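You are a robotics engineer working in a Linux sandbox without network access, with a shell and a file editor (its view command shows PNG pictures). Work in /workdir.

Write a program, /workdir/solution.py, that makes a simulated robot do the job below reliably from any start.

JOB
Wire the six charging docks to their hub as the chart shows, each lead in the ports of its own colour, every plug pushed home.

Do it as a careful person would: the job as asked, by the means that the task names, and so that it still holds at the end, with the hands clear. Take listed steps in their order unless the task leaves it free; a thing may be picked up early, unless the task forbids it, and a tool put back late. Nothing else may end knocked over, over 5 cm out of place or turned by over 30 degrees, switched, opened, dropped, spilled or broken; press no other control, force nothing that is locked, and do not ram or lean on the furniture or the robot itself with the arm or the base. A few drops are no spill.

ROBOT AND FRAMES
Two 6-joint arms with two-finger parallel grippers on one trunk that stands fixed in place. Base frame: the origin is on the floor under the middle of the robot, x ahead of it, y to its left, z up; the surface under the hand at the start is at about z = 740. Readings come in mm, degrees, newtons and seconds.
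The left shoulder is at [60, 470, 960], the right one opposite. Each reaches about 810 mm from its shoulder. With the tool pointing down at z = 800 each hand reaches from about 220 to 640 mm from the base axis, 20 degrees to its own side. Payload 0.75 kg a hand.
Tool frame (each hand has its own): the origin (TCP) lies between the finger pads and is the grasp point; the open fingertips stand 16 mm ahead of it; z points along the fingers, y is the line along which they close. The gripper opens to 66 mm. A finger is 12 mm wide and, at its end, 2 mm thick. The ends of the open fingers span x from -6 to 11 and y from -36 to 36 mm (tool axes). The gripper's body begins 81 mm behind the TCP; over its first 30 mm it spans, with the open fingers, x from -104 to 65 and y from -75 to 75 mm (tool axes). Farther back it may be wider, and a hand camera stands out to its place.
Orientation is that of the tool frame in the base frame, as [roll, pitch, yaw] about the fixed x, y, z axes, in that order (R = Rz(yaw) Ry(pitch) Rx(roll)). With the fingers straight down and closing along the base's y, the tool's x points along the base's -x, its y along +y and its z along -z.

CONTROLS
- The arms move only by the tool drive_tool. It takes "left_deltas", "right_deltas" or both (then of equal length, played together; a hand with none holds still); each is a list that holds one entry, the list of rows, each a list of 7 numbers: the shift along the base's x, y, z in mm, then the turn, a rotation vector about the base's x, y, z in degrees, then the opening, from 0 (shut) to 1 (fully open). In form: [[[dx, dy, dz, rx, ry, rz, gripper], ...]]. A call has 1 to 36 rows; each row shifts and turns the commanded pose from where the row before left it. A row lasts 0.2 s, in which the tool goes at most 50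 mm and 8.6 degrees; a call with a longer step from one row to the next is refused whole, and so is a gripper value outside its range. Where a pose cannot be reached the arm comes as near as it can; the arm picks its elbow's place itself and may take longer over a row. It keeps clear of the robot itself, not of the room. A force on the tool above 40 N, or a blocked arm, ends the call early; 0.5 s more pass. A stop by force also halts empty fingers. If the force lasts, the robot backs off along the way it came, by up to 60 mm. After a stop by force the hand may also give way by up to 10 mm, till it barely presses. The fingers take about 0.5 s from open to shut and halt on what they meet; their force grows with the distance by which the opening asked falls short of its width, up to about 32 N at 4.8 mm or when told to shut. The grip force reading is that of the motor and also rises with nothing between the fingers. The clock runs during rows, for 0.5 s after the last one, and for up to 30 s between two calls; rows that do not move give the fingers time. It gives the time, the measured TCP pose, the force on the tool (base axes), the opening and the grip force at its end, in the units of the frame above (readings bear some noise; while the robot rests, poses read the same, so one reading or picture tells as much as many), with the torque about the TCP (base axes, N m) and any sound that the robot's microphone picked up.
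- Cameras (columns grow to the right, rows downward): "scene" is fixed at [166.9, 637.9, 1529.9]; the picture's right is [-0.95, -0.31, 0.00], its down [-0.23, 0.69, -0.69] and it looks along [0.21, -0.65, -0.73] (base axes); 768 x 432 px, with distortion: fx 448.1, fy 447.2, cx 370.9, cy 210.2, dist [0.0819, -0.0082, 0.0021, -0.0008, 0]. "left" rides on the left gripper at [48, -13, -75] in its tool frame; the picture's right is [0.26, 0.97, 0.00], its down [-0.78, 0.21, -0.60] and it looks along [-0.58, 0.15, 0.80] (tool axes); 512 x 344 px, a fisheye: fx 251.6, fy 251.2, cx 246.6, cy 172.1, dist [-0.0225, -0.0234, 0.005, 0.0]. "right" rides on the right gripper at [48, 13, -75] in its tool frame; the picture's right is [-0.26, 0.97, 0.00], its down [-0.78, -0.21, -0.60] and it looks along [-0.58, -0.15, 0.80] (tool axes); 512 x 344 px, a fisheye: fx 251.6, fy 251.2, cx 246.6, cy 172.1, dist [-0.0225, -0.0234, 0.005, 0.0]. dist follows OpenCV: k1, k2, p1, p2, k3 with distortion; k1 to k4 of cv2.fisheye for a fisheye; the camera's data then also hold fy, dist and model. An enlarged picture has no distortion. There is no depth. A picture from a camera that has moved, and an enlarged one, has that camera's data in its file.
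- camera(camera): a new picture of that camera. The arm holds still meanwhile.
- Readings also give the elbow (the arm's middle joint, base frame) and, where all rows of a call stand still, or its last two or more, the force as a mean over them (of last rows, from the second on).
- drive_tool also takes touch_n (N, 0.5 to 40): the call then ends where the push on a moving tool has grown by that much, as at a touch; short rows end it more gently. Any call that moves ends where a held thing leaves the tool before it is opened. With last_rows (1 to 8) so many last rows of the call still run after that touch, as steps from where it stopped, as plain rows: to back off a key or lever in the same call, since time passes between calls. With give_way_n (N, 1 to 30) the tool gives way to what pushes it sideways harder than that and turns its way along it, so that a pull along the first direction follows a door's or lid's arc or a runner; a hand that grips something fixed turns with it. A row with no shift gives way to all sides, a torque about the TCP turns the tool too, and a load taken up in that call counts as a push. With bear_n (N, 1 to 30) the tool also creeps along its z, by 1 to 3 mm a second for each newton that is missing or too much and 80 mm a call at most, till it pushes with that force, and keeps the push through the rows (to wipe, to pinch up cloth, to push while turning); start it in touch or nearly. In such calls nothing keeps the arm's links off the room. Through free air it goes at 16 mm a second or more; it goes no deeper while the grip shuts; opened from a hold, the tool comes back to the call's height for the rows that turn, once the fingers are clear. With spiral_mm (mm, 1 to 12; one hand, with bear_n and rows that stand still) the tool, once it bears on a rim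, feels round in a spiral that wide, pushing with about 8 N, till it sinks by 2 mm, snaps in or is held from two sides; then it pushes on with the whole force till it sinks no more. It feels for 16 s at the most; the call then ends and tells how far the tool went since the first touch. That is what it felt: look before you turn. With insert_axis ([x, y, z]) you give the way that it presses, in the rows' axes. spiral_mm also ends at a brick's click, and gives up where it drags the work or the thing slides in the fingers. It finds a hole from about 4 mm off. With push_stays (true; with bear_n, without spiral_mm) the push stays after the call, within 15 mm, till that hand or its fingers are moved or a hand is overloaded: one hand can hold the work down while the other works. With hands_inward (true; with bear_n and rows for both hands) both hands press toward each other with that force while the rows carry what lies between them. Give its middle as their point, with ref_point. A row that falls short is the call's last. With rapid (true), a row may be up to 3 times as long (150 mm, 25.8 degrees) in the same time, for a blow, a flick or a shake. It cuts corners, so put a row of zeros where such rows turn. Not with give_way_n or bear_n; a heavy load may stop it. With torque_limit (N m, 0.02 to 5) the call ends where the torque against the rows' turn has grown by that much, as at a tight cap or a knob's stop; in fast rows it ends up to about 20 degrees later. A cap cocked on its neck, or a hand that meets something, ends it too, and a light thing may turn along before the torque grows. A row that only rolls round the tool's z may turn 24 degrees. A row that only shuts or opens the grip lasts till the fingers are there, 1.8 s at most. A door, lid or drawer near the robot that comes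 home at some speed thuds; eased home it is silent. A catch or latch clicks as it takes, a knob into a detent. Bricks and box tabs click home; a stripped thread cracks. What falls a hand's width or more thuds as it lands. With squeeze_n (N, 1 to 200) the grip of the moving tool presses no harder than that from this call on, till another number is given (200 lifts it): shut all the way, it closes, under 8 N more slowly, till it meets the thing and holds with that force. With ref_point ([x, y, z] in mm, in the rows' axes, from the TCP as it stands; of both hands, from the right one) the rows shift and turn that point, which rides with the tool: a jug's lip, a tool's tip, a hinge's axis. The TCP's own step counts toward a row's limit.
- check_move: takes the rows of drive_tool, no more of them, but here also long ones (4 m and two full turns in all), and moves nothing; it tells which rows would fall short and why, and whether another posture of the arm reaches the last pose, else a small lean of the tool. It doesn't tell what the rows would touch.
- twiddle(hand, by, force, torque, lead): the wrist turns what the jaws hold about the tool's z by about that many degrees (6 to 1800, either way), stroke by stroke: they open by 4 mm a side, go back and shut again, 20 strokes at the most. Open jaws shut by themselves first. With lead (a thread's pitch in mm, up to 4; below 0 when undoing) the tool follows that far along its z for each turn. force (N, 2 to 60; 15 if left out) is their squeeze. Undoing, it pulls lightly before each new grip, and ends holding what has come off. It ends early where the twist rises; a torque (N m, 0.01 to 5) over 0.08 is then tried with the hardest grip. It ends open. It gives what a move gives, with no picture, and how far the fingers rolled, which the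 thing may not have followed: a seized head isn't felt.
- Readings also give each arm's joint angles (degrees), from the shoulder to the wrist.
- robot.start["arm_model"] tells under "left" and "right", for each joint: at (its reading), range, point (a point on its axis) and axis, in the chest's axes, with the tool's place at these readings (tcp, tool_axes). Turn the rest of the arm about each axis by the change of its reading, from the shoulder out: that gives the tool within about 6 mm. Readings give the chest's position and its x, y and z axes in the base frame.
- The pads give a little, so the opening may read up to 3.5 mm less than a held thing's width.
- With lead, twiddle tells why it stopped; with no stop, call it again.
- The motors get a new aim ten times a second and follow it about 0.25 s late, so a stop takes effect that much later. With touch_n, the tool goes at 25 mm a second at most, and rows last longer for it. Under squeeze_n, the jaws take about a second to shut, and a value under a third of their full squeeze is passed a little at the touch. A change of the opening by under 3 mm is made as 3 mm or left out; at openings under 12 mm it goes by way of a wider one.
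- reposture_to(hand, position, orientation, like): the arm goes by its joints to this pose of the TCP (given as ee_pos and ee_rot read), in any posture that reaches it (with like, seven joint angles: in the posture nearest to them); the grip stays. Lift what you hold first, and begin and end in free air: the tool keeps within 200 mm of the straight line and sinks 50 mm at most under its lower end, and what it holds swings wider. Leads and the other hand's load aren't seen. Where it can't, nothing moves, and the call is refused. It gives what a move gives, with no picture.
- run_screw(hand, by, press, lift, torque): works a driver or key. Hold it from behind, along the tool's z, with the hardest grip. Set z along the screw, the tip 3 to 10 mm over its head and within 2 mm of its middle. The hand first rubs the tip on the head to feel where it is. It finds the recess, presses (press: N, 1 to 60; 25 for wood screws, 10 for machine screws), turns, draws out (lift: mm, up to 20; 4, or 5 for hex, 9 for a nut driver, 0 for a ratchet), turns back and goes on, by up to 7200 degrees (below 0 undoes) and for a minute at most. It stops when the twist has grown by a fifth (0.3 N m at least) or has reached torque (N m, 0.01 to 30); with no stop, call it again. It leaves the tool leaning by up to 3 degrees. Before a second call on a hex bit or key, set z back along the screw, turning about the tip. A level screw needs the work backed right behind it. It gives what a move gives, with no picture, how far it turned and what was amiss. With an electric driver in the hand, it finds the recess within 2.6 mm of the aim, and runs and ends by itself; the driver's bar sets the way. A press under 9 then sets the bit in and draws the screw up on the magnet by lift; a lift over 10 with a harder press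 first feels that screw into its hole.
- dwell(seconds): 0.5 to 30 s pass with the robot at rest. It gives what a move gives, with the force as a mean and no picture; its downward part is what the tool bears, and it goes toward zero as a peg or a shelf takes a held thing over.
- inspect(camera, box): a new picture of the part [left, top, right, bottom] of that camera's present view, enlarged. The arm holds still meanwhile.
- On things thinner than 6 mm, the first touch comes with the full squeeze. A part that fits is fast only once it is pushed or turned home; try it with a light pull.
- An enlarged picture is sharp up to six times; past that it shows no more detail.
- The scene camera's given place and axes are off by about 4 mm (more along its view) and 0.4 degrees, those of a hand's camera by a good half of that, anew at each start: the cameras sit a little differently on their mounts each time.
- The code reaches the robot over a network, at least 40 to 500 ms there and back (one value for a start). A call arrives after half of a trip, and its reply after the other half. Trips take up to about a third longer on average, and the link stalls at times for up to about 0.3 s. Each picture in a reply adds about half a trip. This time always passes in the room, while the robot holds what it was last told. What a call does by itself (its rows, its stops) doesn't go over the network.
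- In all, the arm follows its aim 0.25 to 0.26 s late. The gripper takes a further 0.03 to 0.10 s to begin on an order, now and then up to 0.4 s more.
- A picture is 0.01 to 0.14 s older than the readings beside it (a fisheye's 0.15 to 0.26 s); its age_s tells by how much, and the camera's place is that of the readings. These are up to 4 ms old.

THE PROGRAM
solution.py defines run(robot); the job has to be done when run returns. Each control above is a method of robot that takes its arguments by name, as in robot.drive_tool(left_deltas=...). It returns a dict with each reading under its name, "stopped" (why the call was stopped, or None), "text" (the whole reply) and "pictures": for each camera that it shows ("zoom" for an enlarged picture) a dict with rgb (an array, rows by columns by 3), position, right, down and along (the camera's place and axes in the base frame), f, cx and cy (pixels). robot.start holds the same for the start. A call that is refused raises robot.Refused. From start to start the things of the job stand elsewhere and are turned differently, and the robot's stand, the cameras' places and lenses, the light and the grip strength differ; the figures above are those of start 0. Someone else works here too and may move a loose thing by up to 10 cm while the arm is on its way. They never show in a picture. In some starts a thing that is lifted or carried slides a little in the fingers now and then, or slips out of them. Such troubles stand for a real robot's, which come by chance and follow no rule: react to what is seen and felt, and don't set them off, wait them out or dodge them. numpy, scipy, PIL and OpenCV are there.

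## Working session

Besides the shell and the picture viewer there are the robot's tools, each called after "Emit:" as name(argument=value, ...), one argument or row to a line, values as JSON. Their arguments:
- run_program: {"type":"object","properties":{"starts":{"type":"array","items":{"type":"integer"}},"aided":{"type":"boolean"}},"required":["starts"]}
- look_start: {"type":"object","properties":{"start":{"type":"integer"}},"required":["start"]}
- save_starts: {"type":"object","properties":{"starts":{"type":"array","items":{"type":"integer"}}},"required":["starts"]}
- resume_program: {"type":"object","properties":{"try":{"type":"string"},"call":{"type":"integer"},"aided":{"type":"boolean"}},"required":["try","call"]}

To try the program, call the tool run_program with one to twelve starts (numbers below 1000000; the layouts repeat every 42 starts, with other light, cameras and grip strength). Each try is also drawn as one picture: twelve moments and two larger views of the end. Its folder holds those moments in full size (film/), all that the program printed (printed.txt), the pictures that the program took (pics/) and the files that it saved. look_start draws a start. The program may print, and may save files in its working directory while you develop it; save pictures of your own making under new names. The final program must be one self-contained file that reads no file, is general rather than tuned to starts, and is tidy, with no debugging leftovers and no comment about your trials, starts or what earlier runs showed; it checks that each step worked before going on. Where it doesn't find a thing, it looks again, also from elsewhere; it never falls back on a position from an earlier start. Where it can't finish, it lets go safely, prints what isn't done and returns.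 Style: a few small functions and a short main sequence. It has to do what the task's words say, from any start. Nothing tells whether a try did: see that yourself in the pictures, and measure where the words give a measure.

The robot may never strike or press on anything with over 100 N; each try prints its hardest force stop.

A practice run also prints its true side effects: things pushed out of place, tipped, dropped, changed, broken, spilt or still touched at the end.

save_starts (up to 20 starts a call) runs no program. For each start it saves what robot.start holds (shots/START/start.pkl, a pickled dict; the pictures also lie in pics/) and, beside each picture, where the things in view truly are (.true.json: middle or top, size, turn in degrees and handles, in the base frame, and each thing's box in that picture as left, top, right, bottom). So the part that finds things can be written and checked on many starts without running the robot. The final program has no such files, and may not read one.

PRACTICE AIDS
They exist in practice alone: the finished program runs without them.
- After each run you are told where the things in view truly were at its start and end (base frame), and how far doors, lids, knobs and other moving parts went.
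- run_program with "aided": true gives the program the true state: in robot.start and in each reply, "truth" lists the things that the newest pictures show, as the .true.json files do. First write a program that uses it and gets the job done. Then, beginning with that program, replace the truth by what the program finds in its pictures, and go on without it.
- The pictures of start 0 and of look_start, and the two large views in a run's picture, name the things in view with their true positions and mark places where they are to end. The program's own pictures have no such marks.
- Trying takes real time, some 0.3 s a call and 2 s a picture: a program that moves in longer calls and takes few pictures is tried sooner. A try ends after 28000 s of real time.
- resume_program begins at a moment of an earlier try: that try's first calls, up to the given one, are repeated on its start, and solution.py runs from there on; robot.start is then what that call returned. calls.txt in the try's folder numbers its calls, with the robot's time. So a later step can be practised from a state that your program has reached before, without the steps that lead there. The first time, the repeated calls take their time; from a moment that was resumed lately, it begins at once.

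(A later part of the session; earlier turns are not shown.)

```bash
cd /workdir && cat parts/20_sight.py parts/30_shapes.py
```

```text
# ---------------------------------------------------------------- sight

COLOURS = {  # in the order of the hub's ports: lowest and highest hue, least saturation, least chroma
    "blue": (200, 245, 0.35, 0.07), "red": (-15, 7, 0.4, 0.1), "yellow": (34, 62, 0.42, 0.18),
    "green": (90, 150, 0.28, 0.07), "orange": (7, 34, 0.35, 0.12), "purple": (255, 305, 0.28, 0.07)}
WOOD_HUE, WOOD_GLOW = 24.5, 0.9
GAMMA = 2.2


class View:
    """A picture with its camera's model; pose leads from the camera's frame to the base's."""

    def __init__(self, picture):
        self.light = cv2.GaussianBlur((picture["rgb"] / np.float32(255)) ** GAMMA, (0, 0), 0.7)
        self.rgb = cv2.GaussianBlur(picture["rgb"].astype(np.float32), (0, 0), 0.7)
        axes = np.c_[picture["right"], picture["down"], picture["along"]]
        self.pose = pose(picture["position"], turn(turn_of(axes)))
        self.focus = np.array([picture["f"], picture.get("fy", picture["f"])])
        self.centre = np.array([picture["cx"], picture["cy"]])
        self.bend = picture["dist"] if picture.get("model") == "fisheye" else None
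        self.picture = picture  # DBG
        self.hsv, self.masks = cv2.cvtColor(self.rgb / 255, cv2.COLOR_RGB2HSV), {}

    def pixels(self, points):
        """Where points, given in the camera's frame, lie in the picture."""
        side, depth = points[..., :2], points[..., 2:]
        if self.bend is None:
            return side / np.maximum(depth, 1) * self.focus + self.centre
        off = norm(side, axis=-1, keepdims=True) + 1e-9
        angle = np.minimum(np.arctan2(off, depth), 1.5)
        return side / off * angle * np.polyval([*self.bend[::-1], 1], angle ** 2) * self.focus + self.centre

    def scale(self, point):
        """Pixels per mm at a point in the camera's frame."""
        return norm(self.pixels(point + np.eye(3)) - self.pixels(point)) / np.sqrt(2)

    def mask(self, colour):
        """How surely, from 0 to 1, each pixel has this colour; warm colours are judged against the wood."""
        if colour not in self.masks:
            hue, sat, val = cv2.split(self.hsv)
            hue, (low, high, pale, dull) = (hue + 30) % 360 - 30, COLOURS[colour]
            wood = (abs(hue - 26) < 10) & (abs(sat - 0.55) < 0.28) & (abs(val - 0.5) < 0.3)
            warmth = ramp(hue, 0, 25) * (hue < 75)
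            hue = hue - 12 * val ** 3 * warmth
            hue -= (np.median(np.r_[hue[wood], [WOOD_HUE] * 2000]) - WOOD_HUE) * warmth
            sure = ramp(np.minimum(hue - low, high - hue), -2, 2) * ramp(sat / pale, 0.8, 1.2) * ramp(sat * val / dull, 0.7, 1.3)
            if colour == "orange":
                glow = sat + 0.5 * val + 0.012 * np.maximum(WOOD_HUE - hue, 0)
                sure *= ramp(glow - np.median(np.r_[glow[wood], [WOOD_GLOW] * 2000]), 0.16, 0.26)
            self.masks[colour] = sure.astype(np.float32)
        return self.masks[colour]


def ramp(x, low, high):
    return np.clip((x - low) / (high - low), 0, 1)


def sample(image, pixels):
    return cv2.remap(image, pixels.astype(np.float32), None, cv2.INTER_LINEAR)


def outline(view, T, points, spacing=1.0):
    """Points along the outline of a convex shape at T in the camera's frame, with outward normals."""
    pixels = view.pixels(carry(T, points))
    hull = cv2.convexHull(pixels.astype(np.float32), returnPoints=False)[:, 0]
    hull = np.r_[hull, hull[0]]
    along = np.r_[0, np.cumsum(norm(np.diff(points[hull], axis=0), axis=1))]
    at = np.arange(spacing / 2, along[-1], spacing)
    edge = np.diff(pixels[hull], axis=0)[np.searchsorted(along, at) - 1]
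    normals = edge[:, ::-1] * [1, -1] / (norm(edge, axis=1, keepdims=True) + 1e-9)
    return np.transpose([np.interp(at, along, c) for c in points[hull].T]), normals


def covered(view, points, pixels, margin):
    """Which pixels lie behind the convex body with these points in the camera's frame."""
    hull = cv2.convexHull(view.pixels(points).astype(np.float32))
    return np.array([cv2.pointPolygonTest(hull, p, True) > -margin for p in pixels.tolist()])


def edges(view, colour, pixels, normals, reach):
    """How far along each normal the colour ends (nan where it doesn't)."""
    steps = np.arange(-reach - 6, reach + 7)
    line = pixels[:, None] + steps[:, None] * normals[:, None]
    rgb, inside = sample(view.light, line), sample(view.mask(colour), line)
    slope = norm(rgb[:, 2:] - rgb[:, :-2], axis=2)
    drop = (inside[:, :-10] + inside[:, 2:-8] - inside[:, 8:-2] - inside[:, 10:]) / 2
    score = slope[:, 4:-4] * np.clip(drop, 0, 1) ** 2 * np.exp(-0.5 * (steps[5:-5] / reach) ** 2)
    row, best = np.arange(len(line))[:, None], score.argmax(axis=1)[:, None]
    near = best + 4 + np.arange(-3, 4)
    weight = np.maximum(slope[row, near] - 0.5 * slope[row, near].max(axis=1, keepdims=True), 0) + 1e-9
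    found = (weight * steps[near + 1]).sum(axis=1) / weight.sum(axis=1)
    framed = ((line > 0) & (line < np.array(view.rgb.shape[1::-1]) - 1))[row, near].all(axis=(1, 2))
    return np.where((drop[row, best][:, 0] > 0.4) & framed, found, np.nan)


def grid(step, *spans):
    """All shifts within plus and minus the spans along x, y and z."""
    return np.stack(np.meshgrid(*[np.arange(-(s // step), s // step + 1) * step for s in spans]), -1).reshape(-1, 3)


def search(view, shapes, T, shifts, margin):
    """Shift shapes from T (camera's frame) to where their colours lie most inside and least outside them."""
    scores, shifts = 0, shifts @ T[:3, :3].T
    for colour, points, sign in shapes:
        rim, normals = outline(view, T, points, 2.5 * margin)
        pixels = view.pixels(carry(T, rim) + shifts[:, None])
        out = sign * normals * margin * view.scale(T[:3, 3])
        mask = view.mask(colour)
        scores = scores + (sample(mask, pixels - out) - sample(mask, pixels + out)).mean(axis=1) / len(shapes)
    return scores.max(), shifted(T, shifts[scores.argmax()])


def nudged(T, x):
    return T @ pose(x[:3], turn(x[3:]))


def fit(view, shapes, guess, doubt, reaches=(2, 1, 0.5, 0.5), seen=None, start=None):
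    """Lay coloured shapes onto their edges in a picture; gives their pose and how much of each outline matches.

    A shape is (colour, points, 1 for a blot or -1 for a hole). The guess is a pose in the camera's frame,
    doubt its spread in mm and degrees along the shapes' axes. Outlines count only where seen allows.
    """
    x, doubt = step_between(np.eye(4), np.eye(4) if start is None else inv(guess) @ start), np.array(doubt, float)
    for reach in reaches:
        T = nudged(guess, x)
        scale = view.scale(T[:3, 3])
        parts = [(outline(view, T, points), colour, sign) for colour, points, sign in shapes]
        points = np.concatenate([p for (p, _), _, _ in parts])
        normals = np.concatenate([n * sign for (_, n), _, sign in parts])
        owner = np.concatenate([[i] * len(p) for i, ((p, _), _, _) in enumerate(parts)])
        pixels = view.pixels(carry(T, points))
        found = np.concatenate([edges(view, colour, pixels[owner == i], normals[owner == i], int(reach * scale) + 2)
                                for i, (_, colour, _) in enumerate(parts)])
        shown = np.ones(len(points), bool) if seen is None else seen(view, T, points, owner)
        use = np.isfinite(found) & shown

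        def misses(x):
            return ((view.pixels(carry(nudged(guess, x), points[use])) - pixels[use]) * normals[use]).sum(1) - found[use]

        spread = max(0.25 * reach * scale, 0.5)
        for _ in range(4):
            miss = misses(x)
            J = np.transpose([(misses(x + d) - miss) / 0.01 for d in np.eye(6) * 0.01])
            weight = 1 / (1 + (miss / spread) ** 2) ** 2 / (2 * spread) ** 2
            x -= np.linalg.solve(J.T * weight @ J + np.diag(doubt ** -2), J.T * weight @ miss + x / doubt ** 2)
    hit = np.zeros(len(points))
    hit[use] = abs(misses(x)) < max(0.35 * scale, 1.0)
    if DEBUG is not None: DEBUG.append((view, view.pixels(carry(nudged(guess, x), points)), hit, shown, normals, pixels + normals * found[:, None]))  # DBG
    return nudged(guess, x), np.bincount(owner, hit) / np.maximum(np.bincount(owner, shown), 1)
DEBUG = None  # DBG


# ---------------------------------------------------------------- the things (mm)
# Frames have x into the port and z up; a port's origin is on its face, a plug's in the middle of its body.

TABLE, PORT_HEIGHT, PITCH = 740.0, 30.0, 36.0
NOSE, PLUG_HEIGHT = 15.0, 12.0
CORD_LENGTH, CORD_STEP = 360.0, 4.0
SEAT = pose([-NOSE, 0, 0])
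PLUG_WIDTH = {"flat": 17.0, "round": 13.0}
ROUNDING = {"flat": 2.0, "round": 4.0}


def plate(width, height, radius, centre=(0, 0, 0)):
    """Rim of a rounded rectangle across x."""
    a = np.radians(np.arange(3.75, 360, 7.5))
    ring = np.c_[0 * a, np.cos(a), np.sin(a)]
    return centre + ring * radius + np.sign(ring) * [0, width / 2 - radius, height / 2 - radius]


def plug_shapes(colour, kind):
    width, r = PLUG_WIDTH[kind], ROUNDING[kind]
    body = [plate(width - 2 * (r - s), PLUG_HEIGHT - 2 * (r - s), s, (x, 0, 0))
            for a in np.radians(np.linspace(0, 89, 7)) for s, d in [(r * np.cos(a), r - r * np.sin(a))]
            for x in (NOSE - d, d - NOSE)]
    sleeve = [plate(8.4, 8.4, 4.2, (-NOSE, 0, 0)), plate(5.6, 5.6, 2.8, (-NOSE - 10, 0, 0))]
    return [(colour, np.concatenate(body), 1), (colour, np.concatenate(sleeve), 1)]


def port_shapes(colour, kind, y=0.0):
    """The patch round a port, the mark on top of its housing, and the port's own rim."""
    if kind == "flat":
        patch, mark, hole = plate(28.2, 30.2, 2), plate(28.3, 25.2, 2)[:, ::-1] + [17.9, 0, 26.4], plate(13.7, 6, 0.1)
    else:
        patch, mark, hole = plate(24, 24, 12), plate(56, 12.1, 2)[:, ::-1] + [10.7, 0, 16.15], plate(7.2, 7.2, 3.6)
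    return [(colour, patch + [0, y, 0], 1), (colour, mark + [0, y, 0], 1), (colour, hole + [0, y, 0], -1)]


HUB_Y = {colour: (2.5 - i) * PITCH for i, colour in enumerate(COLOURS)}
HUB = [shape for colour, y in HUB_Y.items() for shape in port_shapes(colour, "flat", y)[:2]]
```

```bash
cd /workdir && cat parts/35_plan.py parts/40_find.py
```

```text
# ---------------------------------------------------------------- getting about

STAND_EDGE, STAND_TOP = 176.0, 910.0
STATION = [(0.0, 26.0), (62.0, 175.0)]  # front and top of the housings and of the devices, in the hub's frame
STATION_END = 385.0
TABLE_DEPTH = 255.0  # in front of the ports


def hand(position, yaw=0.0, tilt=0.0):
    """Tool pose with the fingers down, tilted to point ahead, and the camera behind them."""
    return pose(position, euler("ZY", [yaw, -tilt]) @ np.diag([-1.0, 1, -1]))


def finger(opening, side):
    """Corners of one finger in the tool's frame, from its tip up."""
    levels = ((16, -6, 6, 2), (-35, -25, 14, 22), (-60, -35, 24, 29))
    return np.array([[(x, side * (opening / 2 + y), z) for x in ends for y in (0, thick)] for z, *ends, thick in levels])


def hand_points(opening):
    """Points on the outside of the gripper, in the tool's frame."""
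    body = np.array([(-35, 76, -80), (15, 76, -80), (-35, 76, -110), (-116, 30, -118), (-97, 30, -92),
                     (62, 22, -85), (52, 22, -72), (35, 35, -150), (-35, 35, -150), (35, 35, -200)])
    fingers = [np.linspace(*finger(opening, side)[:2], 6).reshape(-1, 3) for side in (1, -1)]
    return np.r_[body, body * [1, -1, 1], *fingers, finger(opening, 1)[2], finger(opening, -1)[2]]


class Bench:
    """The two arms and what is known of the workplace."""

    def __init__(self, robot):
        self.arms = [Arm(robot, side) for side in ("left", "right")]
        self.hub = pose([420, -60, TABLE + PORT_HEIGHT])
        self.ports, self.last_seen = {}, {}    # by (colour, kind) of plug
        self.tries, self.pushed = [], []       # where plugs were reached for; which were pushed at their ports
        self.latched, self.home = set(), {}    # which were heard to snap in; the gaps of those seen home
        self.on_edge = {}                      # whether a flat plug was last felt to stand on its edge
        self.at_work, self.overview, self.unparked = None, None, set()

    def clear(self, arm, q, opening, margin=3.0, plugs=()):
        """Whether the gripper is clear of the station, the table, the robot's stand and these seated plugs."""
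        local = hand_points(opening)
        points, body = carry(arm.forward(q), local), local[:, 2] < -50
        x, y, z = carry(inv(self.hub), points).T
        station = any(((abs(y) < STATION_END + margin) & (x > front - margin) & (z < top + margin)).any()
                      for front, top in STATION)
        for key in plugs:
            station |= (abs(carry(inv(self.ports[key]), points) + [22, 0, 10]) < [26, 14, 20]).all(axis=1).any()
        x, _, z = np.minimum(carry(arm.command(q), local), points + 6).T
        stand = ((x < STAND_EDGE + 14 * body) & (z < STAND_TOP)).any()
        return not station and not stand and points[body, 2].min() > TABLE + 14

    def posture(self, arm, poses, opening, wrist=10.0, plugs=()):
        """Joint angles at the first pose from which the arm can go straight on to the others, or None."""
        for first in sorted(arm.postures(poses[0]), key=lambda q: abs(q[3]) + 40 * (q[4] < 0)):
            qs = [arm.solve(T, first) for T in poses]
            if all((q > arm.limits[0]).all() and (q < arm.limits[1]).all() and 16 < q[2] - arm.zero[2] < 166
                   and wrist <= q[4] * np.sign(first[4]) < 110 and abs(q - first).max() < 50
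                   and self.clear(arm, q, opening, plugs=plugs) for q in qs):
                return first
        return None

    def swing(self, arm, q):
        """Swing to a posture, by way of a higher one if the direct way isn't clear."""
        self.unparked.add(arm)
        start = arm.joints()
        middle, width = (start + q) / 2, max(arm.opening, 20)
        lowest = min(arm.tool()[2, 3], arm.forward(q)[2, 3], TABLE + 70) - 5
        for lift in (0, 40, 80, 130, 200):
            via = arm.solve(shifted(arm.forward(middle), [np.clip(330 - arm.forward(middle)[0, 3], -lift / 3, lift / 3), 0, lift]), middle)
            way = np.r_[np.linspace(start, via, 10)[2:], np.linspace(via, q, 10)[1:-2]]
            if all(self.clear(arm, p, width, 10) and arm.forward(p)[2, 3] > lowest for p in way):
                break
        log("swing", arm.side, lift, q)  # DBG
        if lift:
            arm.swing(via)
        arm.swing(q)

    def travel(self, arm, q):
        """Take this arm to a posture, with the other one out of its way."""
        for other in self.unparked - {arm}:
            self.park(other)
        self.at_work = arm
        self.swing(arm, q)

    def park(self, arm):
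        self.swing(arm, self.posture(arm, [hand([320, 480 * arm.sign, 1020], 0, -10)], MAX_OPENING))
        self.unparked.remove(arm)

    def visit(self, poses, arms=None):
        """Take an open hand to the first of the poses that an arm can reach; gives that arm, or None."""
        for T in poses:
            for arm in arms or sorted(self.arms, key=lambda arm: -arm.sign * T[1, 3] - 60 * (arm is self.at_work)):
                q = self.posture(arm, [T], MAX_OPENING, 0)
                if q is not None:
                    self.travel(arm, q)
                    if arm.opening < MAX_OPENING:
                        arm.grip(MAX_OPENING)
                    return arm
        return None


# ---------------------------------------------------------------- finding things


def find_hub(bench, arm):
    """A picture from high up that shows the hub, and the hub's pose in the camera's frame."""
    for y, tilt in ((80, 35), (200, 30), (0, 35), (80, 20)):
        if bench.visit([hand([310, y * arm.sign, 1000], 0, tilt)], [arm]):
            view = arm.look()
            starts = [inv(view.pose) @ pose([520, 0, TABLE + PORT_HEIGHT + z], turn([0, 0, yaw]))
                      for yaw in range(-12, 13, 4) for z in (-15, 15)]
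            _, T = max((search(view, HUB, T, grid(7, 160, 300, 0), 4) for T in starts), key=lambda r: r[0])
            T, match = fit(view, HUB, T, [20, 20, 20, 5, 5, 5], (6, 4, 3, 2, 1, 1))
            if match.mean() > 0.45:
                return view, T
    raise Lost("the hub was not found")


def adjust(sights, hub):
    """Find the arms' joint errors, their cameras' mounts and the hub's pose that explain all sights of the hub."""
    arms = list(sights)

    def unpack(x):
        return pose([*x[:2], TABLE + PORT_HEIGHT], turn([0, 0, x[2]])), zip(arms, x[3:].reshape(-1, 2, 6))

    def misses(x):
        (hub, parts), out = unpack(x), []
        for arm, (error, mount) in parts:
            out += [error / [1, 1, 1, 4, 4, 4], mount / [1.5, 1.5, 1.5, 0.3, 0.3, 0.3]]
            for q, T in sights[arm]:
                seen = arm.forward(q + error) @ nudged(arm.read_mount, mount) @ T
                out.append(step_between(hub, seen) / [1, 1, 1, 0.4, 0.4, 0.4])
        return np.concatenate(out)

    found = least_squares(misses, np.r_[hub[:2, 3], np.zeros(1 + 12 * len(arms))], loss="soft_l1", f_scale=2, max_nfev=30)
    hub, parts = unpack(found.x)
    for arm, (error, mount) in parts:
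        arm.error, arm.mount = error, nudged(arm.read_mount, mount)
    log("adjust", found.x, np.sqrt(np.mean(found.fun ** 2)))  # DBG
    return hub


def calibrate(bench):
    """Look at the hub with both hands from several sides, to place it and to correct the arms' readings."""
    sights = {}
    for arm in bench.arms:
        view, T = find_hub(bench, arm)
        sights[arm] = [(view.joints, T)]
        bench.hub = adjust(sights, view.pose @ T)
        for x, y, z, yaw, tilt in ((-130, 0, 130, 0, 40), (-110, 70, 70, -25, 25), (-110, -50, 70, 25, 25),
                                   (-100, 0, 65, 0, 25), (-60, 0, 150, 0, 10)):
            spot = bench.hub @ hand([x, y * arm.sign, z], yaw * arm.sign, tilt)
            if bench.visit([shifted(spot, [-k, k * arm.sign, 0]) for k in range(0, 150, 15)], [arm]):
                view = arm.look(bench.hub[:3, 3], 230)
                _, T = search(view, HUB, inv(view.pose) @ bench.hub, grid(3, 15, 15, 9), 3)
                T, match = fit(view, HUB, T, [10, 10, 10, 3, 3, 3], (4, 2, 1, 0.5, 0.5))
                if match.mean() > 0.3:
                    sights[arm].append((view.joints, T))
                    bench.hub = adjust(sights, bench.hub)
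    bench.ports.update({(colour, "flat"): bench.hub @ pose([0, y, 0]) for colour, y in HUB_Y.items()})


def find_docks(bench):
    """Find each dock's port by its coloured marks, on either side of the hub."""
    for y in (-250, 250, -190, 190, -330, 330):
        missing = [colour for colour in COLOURS if (colour, "round") not in bench.ports]
        arm = missing and bench.visit([bench.hub @ hand([-120, y, 150], 0, 35)])
        if not arm:
            continue
        wide = arm.look()
        for colour in missing:
            shapes, row = port_shapes(colour, "round"), bench.hub @ pose([0, 290 * np.sign(y), 0])
            score, T = search(wide, shapes[:2], inv(wide.pose) @ row, grid(3, 30, 160, 6), 2.5)
            if score > 0.5:
                view = arm.look(carry(wide.pose, T[:3, 3]), 100)
                _, T = search(view, shapes[:2], inv(view.pose) @ wide.pose @ T, grid(2, 10, 12, 4), 2)
                T, match = fit(view, shapes, T, [5, 5, 5, 1, 1, 2], (3, 2, 1, 0.5, 0.5))
                log("dock", colour, round(score, 2), step_between(bench.hub, view.pose @ T)[:3], match)  # DBG
                if match[0] > 0.6:
                    bench.ports[colour, "round"] = pose((view.pose @ T)[:3, 3], bench.hub[:3, :3])


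def on_table(view, mask, x, y):
    """The values of a picture's mask at these places on the table."""
    places = np.dstack([x, y, np.full_like(x, TABLE + PLUG_HEIGHT / 2)])
    return sample(mask, view.pixels(carry(inv(view.pose), places)))


def other_leads(view, colour):
    return sum(view.mask(other) for other in COLOURS if other != colour)


def clutter(view, mask, plug, xs, ys):
    """How much of an area, given in a plug's frame, a mask takes up."""
    x, y, _ = carry(plug, np.dstack(np.meshgrid(xs, ys, [0]))).T
    return on_table(view, mask, x, y).mean()


def overlaid(view, key, plug):
    """Whether another lead lies on top of a plug."""
    top = grid(0.5, 11, PLUG_WIDTH[key[1]] / 2 - 2, 0) + [-1, 0, 4]
    return sample(other_leads(view, key[0]), view.pixels(carry(inv(view.pose) @ plug, top))[None]).mean() > 0.07


def trace_cord(view, colour, plug):
    """Level frames, CORD_STEP apart, along the cord behind a plug as far as it shows."""
    mask, places = view.mask(colour) + 0.25 * other_leads(view, colour), [plug @ pose([-NOSE - 8, 0, 0])]
    while len(places) < 40:
        ways = [(places[-1] @ pose(rotation=turn([0, 0, bend])), 1 - abs(bend) / 300) for bend in range(-72, 73, 6)]
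        scores = [weight * clutter(view, mask, way, np.arange(-12, -1), [-1, 0, 1]) for way, weight in ways]
        if max(scores) < 0.12:
            break
        places.append(ways[np.argmax(scores)][0] @ pose([-CORD_STEP, 0, 0]))
    return places


def at_height(view, point, z):
    """The point at height z on the line of sight through this one."""
    eye = view.pose[:3, 3]
    return eye + (point - eye) * (z - eye[2]) / (point[2] - eye[2])


def blots(bench, colour):
    """Places on the free table where the overview shows this colour thicker than a cord."""
    view, (x, y) = bench.overview, np.meshgrid(np.arange(150, 780, 1.5), np.arange(-850, 850, 1.5))
    own, others = [(on_table(view, mask, x, y) > 0.5).astype(np.uint8)
                   for mask in (view.mask(colour), other_leads(view, colour))]
    own |= others & cv2.morphologyEx(own, cv2.MORPH_CLOSE, np.ones((5, 5)))
    count, _, stats, middles = cv2.connectedComponentsWithStats(
        (cv2.distanceTransform(own, cv2.DIST_L2, 5) > 3).astype(np.uint8))
    places = [np.r_[middles[i] * 1.5 + [150, -850], TABLE + PLUG_HEIGHT / 2]
              for i in range(1, count) if 3 < stats[i, cv2.CC_STAT_AREA] < 600]
    return [p for p in places for x, y, _ in [carry(inv(bench.hub), p)] if x < (-5 if abs(y) < STATION_END else 150)]


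def free_outline(view, T, points, owner):
    """The parts of a plug's outline where body, sleeve and cord don't run into each other."""
    pixels, margin = view.pixels(carry(T, points)), 0.3 * view.scale(T[:3, 3])
    body = np.r_[points[owner == 0], plate(8, 8, 4, (-NOSE, 0, 0))]
    tail = np.r_[points[owner == 1], plate(4, 4, 2, (-NOSE - 13, 0, 0))]
    end = (points[:, 0] < -NOSE - 9.9) & (abs(points[:, 1]) < 1.8)
    return ~np.where(owner == 0, covered(view, carry(T, tail), pixels, margin),
                     covered(view, carry(T, body), pixels, margin) | end)


def likeness(view, shapes, T):
    """How well a plug's colour ends at its outline, where no other lead lies over it."""
    colour = shapes[0][0]
    (body, body_out), (sleeve, sleeve_out) = [outline(view, T, points) for _, points, _ in shapes]
    points, owner = np.r_[body, sleeve], np.repeat([0, 1], [len(body), len(sleeve)])
    pixels = view.pixels(carry(T, points))[None]
    out = np.r_[body_out, sleeve_out] * max(0.9 * view.scale(T[:3, 3]), 2)
    ends = (sample(view.mask(colour), pixels - out) - sample(view.mask(colour), pixels + out))[0]
    free = free_outline(view, T, points, owner) * (1 + owner)
    bare = free * (sample(other_leads(view, colour), pixels - out)[0] < 0.3)
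    return (ends * bare).sum() / max(bare.sum(), 0.7 * free.sum())


def refit_lying(view, colour, kind, plug, reach):
    """Match and pose of a plug that lies within reach mm of this pose."""
    shapes = plug_shapes(colour, kind)
    _, T = search(view, shapes, inv(view.pose) @ plug, grid(2, reach, reach, 0) @ plug[:3, :3], 1.5)
    T, _ = fit(view, shapes, T, [3, 3, 3, 12, 5, 5], (3, 2, 1, 1, 0.5), free_outline)
    return likeness(view, shapes, T), view.pose @ T


def fit_lying(view, colour, kinds, middle, leeway):
    """Match, kind and pose of a plug that lies on the table about here.

    A flat plug that stands on its edge looks much like a round one, and is favoured by the leeway.
    """
    results = []
    for kind, roll, bonus in (("round", 0, 0), ("flat", 0, 0), ("flat", 90, leeway), ("flat", 30, -0.1), ("flat", -30, -0.1)):
        if kind in kinds and not (abs(roll) == 30 and max(r[0] for r in results) > 0.85):
            shapes, shifts = plug_shapes(colour, kind), grid(2, 12, 12, 0) @ turn([roll, 0, 0])
            starts = [pose(middle + [0, 0, 2.5 * bool(roll)], euler("ZX", [yaw, roll])) for yaw in range(0, 360, 12)]
            _, T = max((search(view, shapes, inv(view.pose) @ T, shifts, 1.5) for T in starts), key=lambda r: r[0])
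            for half_turn in (np.eye(4), pose(rotation=euler("XZX", [-roll, 180, roll]))):
                match, plug = refit_lying(view, colour, kind, view.pose @ T @ half_turn, 8)
                results.append((match + bonus, kind, plug))
    best = max(results, key=lambda r: r[0])
    log("lying", colour, best[1], np.array([m for m, k, _ in results]), best[2][:3, 3], rpy(best[2]))  # DBG
    return best


def look_down(bench, spot, height=270.0):
    """Take an overview of the table from as nearly above this spot as a hand can get."""
    shifts = sorted(((back, aside) for back in (-30, 20, 80, 150, 220, 300) for aside in range(-180, 181, 60)),
                    key=lambda s: np.hypot(s[0] - 20, s[1]))
    eyes = [hand([spot[0] - back, spot[1] + aside, TABLE + height], 0, np.degrees(np.arctan2(back, height)) - 18)
            for back, aside in shifts]
    bench.visit([eye @ pose([-48, 0, 75]) for eye in eyes])
    TAG[0] = "wide"  # DBG
    bench.overview = bench.at_work.look()


def examine(bench, colour, kinds, middle, leeway):
    """Look closely, from above, at a blot; gives the match, kind and pose of the plug there, and the picture."""
    if norm(middle[:2] - bench.overview.pose[:2, 3] - [20, 0]) > 90:
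        look_down(bench, middle)
        middle = min(blots(bench, colour) + [middle], key=lambda m: norm(m - middle) or 40)
    TAG[0] = "blot"  # DBG
    view = bench.at_work.look(middle, 90)
    return *fit_lying(view, colour, kinds, middle, leeway), view


def mate_of(key):
    return key[0], "round" if key[1] == "flat" else "flat"


def find_plug(bench, key):
    """Pose of a loose plug and a close picture of it; the table is searched from where it was last seen outward."""
    (colour, kind), port, mate = key, bench.ports[key], mate_of(key)
    guess = bench.last_seen.get(key, carry(port, [-140, 0.3 * (port[1, 3] - bench.hub[1, 3]), 0]))
    taken = carry(bench.ports[mate], [-NOSE, 0, 0]) if mate in bench.pushed else np.zeros(3)
    spots = [(x, y) for y in range(-640, 641, 160) for x in (270, 470)]
    kinds, tried, doubtful = [kind] if mate in bench.home else PLUG_WIDTH, [], []
    leeway = 0.1 if bench.on_edge.get(key) else -0.02
    for spot in [guess, *sorted(spots, key=lambda s: norm(guess[:2] - s))]:
        look_down(bench, spot)
        found = [m for m in blots(bench, colour) if norm(at_height(bench.overview, m, taken[2]) - taken) > 24]
        for middle in sorted(found, key=lambda m: norm(m - guess)):
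            looks = sum(norm(middle - m) < 25 for m in tried)
            if looks < 3:
                tried.append(middle)
                match, seen, plug, view = examine(bench, colour, kinds, middle, leeway + 0.035 * looks)
                if match > 0.45 and abs(plug[2, 3] - TABLE - 8) < 10:
                    bench.last_seen[colour, seen] = plug[:3, 3]
                    if seen == kind:
                        if match > 0.68 or any(norm(plug[:3, 3] - p[:3, 3]) < 5 and plug[:3, 0] @ p[:3, 0] > 0.97
                                               for p in doubtful):
                            return plug, view
                        doubtful.append(plug)
    raise Lost("it was not found")
```

```bash
cd /workdir && sed -n 1,340p parts/50_work.py
```

```text
# ---------------------------------------------------------------- taking a plug and laying it down

HOVER = 55.0
ALOFT = 125.0  # above all cords
NEAR_STAND = 240.0
BACK = pose([0, 0, -50])
CORD_OPENING = 18.0
TILTS = (25, 30, 20, 35, 40, 45)
ROLLS = {"flat": (0,), "round": (0, -15, 15, -22, 22)}  # about the port's axis, to keep the wrist bent
HOLDS = (-1, -5, -9, 3)  # places along a plug to take it by


class Loose(NamedTuple):
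    """A plug on the table, with how much lies beside each of its HOLDS and how often it was tried there."""
    key: tuple
    pose: np.ndarray
    crowded: np.ndarray
    tries: int


class Grip(NamedTuple):
    """How the hand stands to a lying plug: three angles, the place along it, and the fingertips' height."""
    tilt: float
    lean: float = 0
    twist: float = 0
    along: float = HOLDS[0]
    rise: float = 0

    def tool(self, opening=28.0):
        """The tool's pose in the plug's frame."""
        R = euler("ZX", [self.twist, self.lean]) @ hand((0, 0, 0), 0, self.tilt)[:3, :3]
        tips = np.r_[finger(opening, 1)[0], finger(opening, -1)[0]] - [0, 0, 12]
        return pose([self.along, 0, self.rise - PLUG_HEIGHT / 2 - (tips @ R[2]).min()], R) @ pose([0, 0, -12])


def raised(T, height=HOVER):
    return shifted(T, [0, 0, height])


def levelled(plug):
    """The frame in which a plug is gripped: level, and half a plug's height above the table."""
    return pose([*plug[:2, 3], TABLE + PLUG_HEIGHT / 2], turn([0, 0, np.degrees(np.arctan2(plug[1, 0], plug[0, 0]))]))


def roll_of(plug):
    """How far a plug is rolled off its broad side."""
    return (np.degrees(np.arctan2(plug[2, 1], plug[2, 2])) + 90) % 180 - 90


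def seated(port, roll):
    return port @ SEAT @ pose(rotation=turn([roll, 0, 0]))


def way_in(bench, key, roll, tool):
    """Tool poses for plugging in: beside the port's axis, on it, home, and lifted off."""
    port = bench.ports[key]
    aside = 32 * np.sign(bench.ports.get(mate_of(key), bench.hub)[1, 3] - port[1, 3])
    return [seated(port @ pose(shift), roll) @ tool for shift in ([-55, aside, 18], [-38, 0, 0], [0, 0, 0], [-10, 0, 55])]


def entries(bench, key):
    """Arms, tilts and rolls with which a plug can be put into its port, even if it sits askew; the best first."""
    def rolls(arm, tilt):
        for roll in ROLLS[key[1]]:
            poses, askew = [way_in(bench, key, roll, Grip(t).tool()) for t in (tilt, tilt - 3.5)]
            if bench.posture(arm, poses, 20, 13) is not None and bench.posture(arm, askew[1:3], 0, 5) is not None:
                yield roll

    found = [(arm, tilt, next(rolls(arm, tilt), None)) for tilt in TILTS for arm in bench.arms]
    found = [entry for entry in found if entry[2] is not None]
    if not found:
        raise Lost("no hand reaches its port")
    return found


def edge_grips(bench, key):
    """Arms and grips that can pass a standing plug on to a hand that reaches its port, with that hand's entry."""
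    return [(arm, Grip(tilt, along=NOSE - 2), entry) for tilt in (-10, 0) for entry in entries(bench, key)[:3]
            for arm in bench.arms if arm is not entry[0]]


def reach_down(bench, arm, goal, plugs=()):
    """The posture above a tool pose on the table, or None if the arm can't get down there."""
    return bench.posture(arm, [raised(goal), goal], 30, plugs=plugs)


def crowding(view, key, plug):
    """How much of the fingers' room beside each of a plug's HOLDS is taken up by leads."""
    sides = np.outer([1, -1], PLUG_WIDTH[key[1]] / 2 + np.arange(-2, 8))
    return np.array([clutter(view, other_leads(view, key[0]), plug, x + np.arange(-9, 10), sides)
                     + clutter(view, view.mask(key[0]), plug, x + np.arange(-9, 10), sides[:, 6:]) / 2 for x in HOLDS])


def any_grips(along, rise, leans):
    """Grips that do for moving a thing on the table, the least awkward first."""
    grips = [Grip(tilt, lean, twist + back, along, rise) for tilt in (20, 10, 0, 32) for back in (0, 180)
             for lean in leans for twist in (0, 15, -15, 30, -30)]
    return sorted(grips, key=lambda g: abs(g.tilt - 20) / 4 + abs(g.lean) + abs((g.twist + 90) % 180 - 90) * 0.7 + g.twist / 60)


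def choose_grip(bench, loose):
    """Arm, posture and grip to take a plug with, and the roll to plug it in at (None if the grip won't do for that).

    Each earlier try at this place leads to another choice. The fingertips stay above what lies beside the plug.
    """
    level, roll = levelled(loose.pose), roll_of(loose.pose) * (loose.key[1] == "flat")
    best = np.argmin(loose.crowded + 0.006 * np.roll(np.arange(len(HOLDS)), loose.tries) ** 2)
    along, rise = HOLDS[best], 3.5 * (loose.crowded[best] > 0.04)
    usual = np.clip((roll + 45) % 90 - 45, -24, 24) * 0.8 * (abs(roll) > 6)
    direct = [] if abs(roll) > 45 else entries(bench, loose.key)
    options = [(arm, Grip(tilt, usual + lean, 0, along, rise), turned) for steep in (False, True)
               for leans in ((0,), (6, -6), (12, -12), (17, -17))
               for arm, tilt, turned in direct if (tilt > direct[0][1] + 6) == steep for lean in leans]
    options += [(arm, grip, None) for grip in any_grips(along, rise, (0, 8, -8, 15, -15, 22, -22)) for arm in bench.arms]
    fits = ((arm, reach_down(bench, arm, level @ grip.tool(), bench.home), grip, turned) for arm, grip, turned in options)
    return next(islice((choice for choice in fits if choice[1] is not None), loose.tries, None), None)


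def pinch(arm, goal, widest, grip=Grip(0)):
    """Go down to the goal, where the fingertips feel for the table unless the grip is a raised one, and shut them."""
    depth, opening = np.median(arm.pad_depths or [0]), arm.opening
    arm.move(raised(goal, 15), speed=5)
    for below in (0,) if grip.rise else (-1, 1.5, 3.5):
        arm.move(raised(goal, depth - below), speed=5, free=False)
        if arm.get("ft_force")[2] > 6:
            break
    show(arm, goal, "down")  # DBG
    above = arm.tool()[2, 3] - goal[2, 3]
    if arm.pad_depths and above > depth + 6.5:
        raise Setback("the fingers came down on something")
    if abs(grip.lean) < 10 and not grip.rise:
        arm.pad_depths.append(min(above, depth + 3))
    if arm.get("ft_force")[2] > 13:
        arm.move(arm.tool(), free=False)
    arm.grip(0)
    show(arm, goal, "shut")  # DBG
    if not holds(arm) or arm.get("grip_width") > widest:
        arm.grip(opening)
        raise Setback("the fingers missed it or caught something else")


def pick(arm, key, plug, grip):
    """Take a plug off the table from above it; gives its expected pose in the hand camera's frame."""
    side, width = np.median(arm.pad_sides or [0]), PLUG_WIDTH[key[1]]
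    arm.opening = width + (10 if arm.pad_sides else 18) + 12 * abs(np.sin(np.radians(grip.twist)))
    tool = grip.tool(arm.opening) @ pose([0, -side, 0])
    arm.move(raised(levelled(plug) @ tool, 38))
    TAG[0] = "hover"  # DBG
    view = arm.look(plug[:3, 3], 75)
    match, seen = refit_lying(view, *key, plug, 12)
    log("hover", round(match, 2), step_between(plug, seen))  # DBG
    if match < 0.45 or seen[:3, 0] @ plug[:3, 0] < 0.96:
        raise Setback("it doesn't lie as it was seen")
    above = (seen[2, 3] - TABLE - PLUG_HEIGHT / 2) / 2
    seen[:3, 3] = at_height(view, seen[:3, 3], seen[2, 3] - above)
    goal = raised(levelled(seen) @ tool, above)
    pinch(arm, goal, width + (1 if grip.rise else 4.5), grip)
    x, _, z = carry(inv(arm.tool()), seen[:3, 3])
    held = pose([x, side, z], inv(grip._replace(lean=0, twist=180 * (grip.twist > 90)).tool())[:3, :3])
    arm.move(shifted(goal, [0, 0, 12] - 15 * levelled(plug)[:3, 0]), raised(goal), speed=10)
    TAG[0] = "lifted"  # DBG
    if overlaid(arm.look(carry(arm.tool(), held[:3, 3]), 60), key, arm.tool() @ held):
        release(arm, goal)
        raise Setback("another cord came up with it")
    return inv(arm.mount) @ held


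def holds(arm):
    return arm.opening == 0 and arm.get("grip_width") > 0.25


def slack(bench, key, point):
    """How much of a plug's cord is to spare if it reaches from its other, seated plug to this point."""
    mate = mate_of(key)
    return CORD_LENGTH - norm(point - carry(bench.ports[mate], [-40, 0, 0])) if mate in bench.home else np.inf


def bare_places(bench, key, yaws):
    """Places on the table for a plug, those with the fewest leads on them and nearest its port first."""
    port, view = bench.ports[key], bench.overview
    bare = 1 - other_leads(view, key[0]) - np.float32(0.1) * (view.hsv[..., 2] < 0.08)

    def cost(place):
        crowded = 1 - clutter(view, bare, place, np.arange(-30, 27, 3), np.arange(-22, 23, 3))
        taut = max(60 - slack(bench, key, place[:3, 3]), 0)
        return norm(place[:3, 3] - port[:3, 3]) + 2000 * crowded + 40 * abs(place[1, 0]) + 10 * taut

    places = [port @ pose([ahead, aside, PLUG_HEIGHT / 2 - PORT_HEIGHT], turn([0, 0, yaw]))
              for yaw in yaws for ahead in range(-105, -215, -25) for aside in range(-390, 391, 30)]
    return sorted((place for place in places if place[0, 3] > NEAR_STAND + 30
                   and carry(place, [-90, 0, 0])[0] > bench.hub[0, 3] - TABLE_DEPTH), key=cost)


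def holds_on_edge(arm, key):
    return key[1] == "flat" and PLUG_HEIGHT - 3 < arm.get("grip_width") < PLUG_HEIGHT - 0.6


def lay_down(bench, arm, key, grip):
    """Lay the held plug on a bare spot, if possible one from which it can be plugged in."""
    bench.on_edge[key] = holds_on_edge(arm, key)
    usual = [(other, Grip(tilt)) for other, tilt, _ in entries(bench, key)[:3]]
    takers = [way[:2] for way in edge_grips(bench, key)] if bench.on_edge[key] else usual

    def handy(place, margin):
        return any(all(reach_down(bench, other, stepped(place, margin * np.array([0, -20 * other.sign, 0, 0, 0, yaw]))
                                  @ later.tool(), bench.home) is not None for yaw in (-25, 25)) for other, later in takers)

    tool = grip._replace(lean=0, twist=180 * (grip.twist > 90)).tool(18)
    for margin, place in product((1, 0, None), bare_places(bench, key, (0, 45, -45, 90, -90))):
        q = reach_down(bench, arm, place @ tool, bench.home)
        if q is not None and (margin is None or handy(place, margin)):
            log("lay down", carry(inv(bench.ports[key]), place[:3, 3]), rpy(place), margin)  # DBG
            bench.travel(arm, q)
            bench.last_seen[key] = place[:3, 3]
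            return release(arm, place @ tool)
    raise Setback("there is no place to lay it down")


@contextmanager
def minding(bench, arm, key, grip):
    """Whatever happens meanwhile, a plug that is left in this hand is laid down."""
    try:
        yield
    finally:
        if holds(arm):
            lay_down(bench, arm, key, grip)


def meeting_place(bench):
    return np.array([bench.hub[0, 3] - 125, 0, TABLE + 90])


def meeting(bench, holders):
    """Postures from which two arms go straight to a plug in the air, given their tools' poses in its frame."""
    for shift in sorted(grid(20, 40, 60, 20), key=norm):
        plug = pose(meeting_place(bench) + shift, turn([-45 * holders[0][0].sign, 0, 0]))
        postures = [bench.posture(arm, [plug @ tool @ BACK, plug @ tool], 30) for arm, tool in holders]
        if all(q is not None for q in postures):
            return postures
    raise Setback("the hands can't meet")


def pass_over(bench, giver, taker, held, grip):
    """Pass a plug between hands that stand at right angles; gives its expected pose in the taker's camera frame."""
    plug, quarter = giver.mount @ held, pose(rotation=turn([90 * giver.sign, 0, 0]))
    tool = grip.tool() @ pose([0, -np.median(taker.pad_sides or [0]), -np.median(taker.pad_depths or [0])])
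    offer, ready = meeting(bench, [(giver, inv(plug)), (taker, quarter @ tool)])
    bench.swing(giver, offer)
    giver.move(giver.forward(offer) @ inv(BACK))
    leaver = taker
    try:
        taker.grip(30)
        bench.swing(taker, ready)
        taker.move(giver.tool() @ plug @ quarter @ tool, speed=5)
        show(taker, giver.tool() @ plug @ quarter @ tool, "meet"); TAG[0] = "meet"; taker.look((giver.tool() @ plug)[:3, 3], 90)  # DBG
        taker.grip(0)
        show(taker, giver.tool() @ plug @ quarter @ tool, "taken")  # DBG
        if taker.get("grip_width") < PLUG_HEIGHT - 3:
            raise Setback("the other hand missed it")
        leaver = giver
    finally:
        leaver.grip(24)
        leaver.move(leaver.tool() @ BACK, speed=8)
    return inv(tool @ taker.mount)


def release(arm, goal):
    """Lower the hand to the goal, let go and rise again."""
    arm.move(raised(goal, np.median(arm.pad_depths or [0]) + 2), speed=8, free=False)
    arm.grip(30)
    arm.move(goal @ pose([0, 0, -22]), raised(goal), speed=10)


def drag_ends(bench, loose, spots, hold, behind):
    """Cost, plug's spot and fingers' end of each drag from this place on a cord, the cheapest first."""
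    view, start, ends = bench.overview, levelled(loose.pose)[:3, 3], []
    others, back = other_leads(view, loose.key[0]), hold - start
    for rank, spot in enumerate(spot for spot in spots if norm(spot - start) > 60):
        way = (spot - start) / norm(spot - start)
        end = spot + back + (way * behind - back) * ramp(behind, 40, 120)
        x, y, _ = (np.linspace(hold, end, 40)[:, None] + grid(4, 12, 12, 0)).T
        crossed = on_table(view, others, x, y).mean() * norm(end - hold)
        if slack(bench, loose.key, end) > behind and end[0] > bench.hub[0, 3] - TABLE_DEPTH:
            ends.append((2 * rank + 80 * (way @ back < 0.3 * norm(back)) + 40 * crossed, spot, end))
    return sorted(ends, key=lambda end: end[0])


def drags(bench, loose):
    """Ways to slide a plug to a bare spot by its cord, the best first: arm, posture, both tool poses and the spot."""
    view, colour, plug = bench.overview, loose.key[0], levelled(loose.pose)
    spots, choices = [place[:3, 3] for place in bare_places(bench, loose.key, [turn_of(inv(bench.hub) @ plug)[2]])[:40]], []
    for i, place in list(enumerate(trace_cord(view, colour, plug)))[4::2]:
        ends = drag_ends(bench, loose, spots, place[:3, 3], CORD_STEP * i + NOSE + 8)
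        hidden = 1 - clutter(view, view.mask(colour), place, np.arange(-6, 7), [0])
        crowded = clutter(view, other_leads(view, colour), place, np.arange(-15, 16), np.arange(-18, 19))
        if ends:
            choices.append((CORD_STEP * i + 200 * hidden + 2000 * crowded + ends[0][0], place, ends))
    for cost, place, ends in sorted(choices, key=lambda choice: choice[0])[loose.tries % 3:]:
        for grip, arm in product(any_grips(0, 0, (0, 7, -7)), bench.arms):
            goal = place @ grip.tool(CORD_OPENING) @ pose([0, -np.median(arm.pad_sides or [0]), 0])
            if reach_down(bench, arm, goal, bench.home) is None:
                continue
            for more, spot, end in ends:
                far = shifted(goal, end - place[:3, 3])
                q = bench.posture(arm, [raised(goal), goal, raised(far, 5), raised(goal, ALOFT)], 30, plugs=bench.home)
                if q is not None:
                    log("DRAW", loose.key, arm.side, round(cost), round(ends[0][0]), round(more), np.array(grip), place[:3, 3], spot, end)  # DBG
                    yield arm, q, goal, far, spot


def draw_out(bench, loose):
    """Take a hemmed-in plug's cord where that lies free, and slide the plug out; False if no hand can.

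    The hand stays low, since a cord keeps the kink that a dangling plug gives it,
    and leaves back over its way, so that any cord it has pushed goes slack and drops off.
    """
    for arm, q, goal, far, spot in drags(bench, loose):
        bench.travel(arm, q)
        arm.grip(CORD_OPENING)
        TAG[0] = "cord"; arm.look()  # DBG
        pinch(arm, goal, 4.5)
        bench.last_seen[loose.key], lift = spot, np.median(arm.pad_depths or [0]) + 10
        arm.move(raised(goal, lift), raised(far, lift), speed=7, free=False)
        show(arm, far, "drawn"); arm.look()  # DBG
        arm.grip(CORD_OPENING)
        arm.move(raised(far, lift + 18), raised(goal, ALOFT), speed=10, free=False)
        return True
    return False


def rake(bench, loose):
    """With the fingertips, draw a plug toward the middle of the free table; False if no hand can."""
    (x, y, _), way = loose.pose[:3, 3], np.sign((STAND_EDGE + bench.hub[0, 3]) / 2 - loose.pose[0, 3])
    for beyond in (20, 16, 12, 8, 4, 0, -4):
        corner = [x - way * beyond, y, TABLE + 4 + 0.4 * max(12 - beyond, 0)]
        start = hand(corner, 0, -32 * way) @ pose([6 * way, 0, -16])
        end = shifted(start, [way * (60 + beyond), 0, 0])
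        for arm in sorted(bench.arms, key=lambda arm: -arm.sign * y):
```

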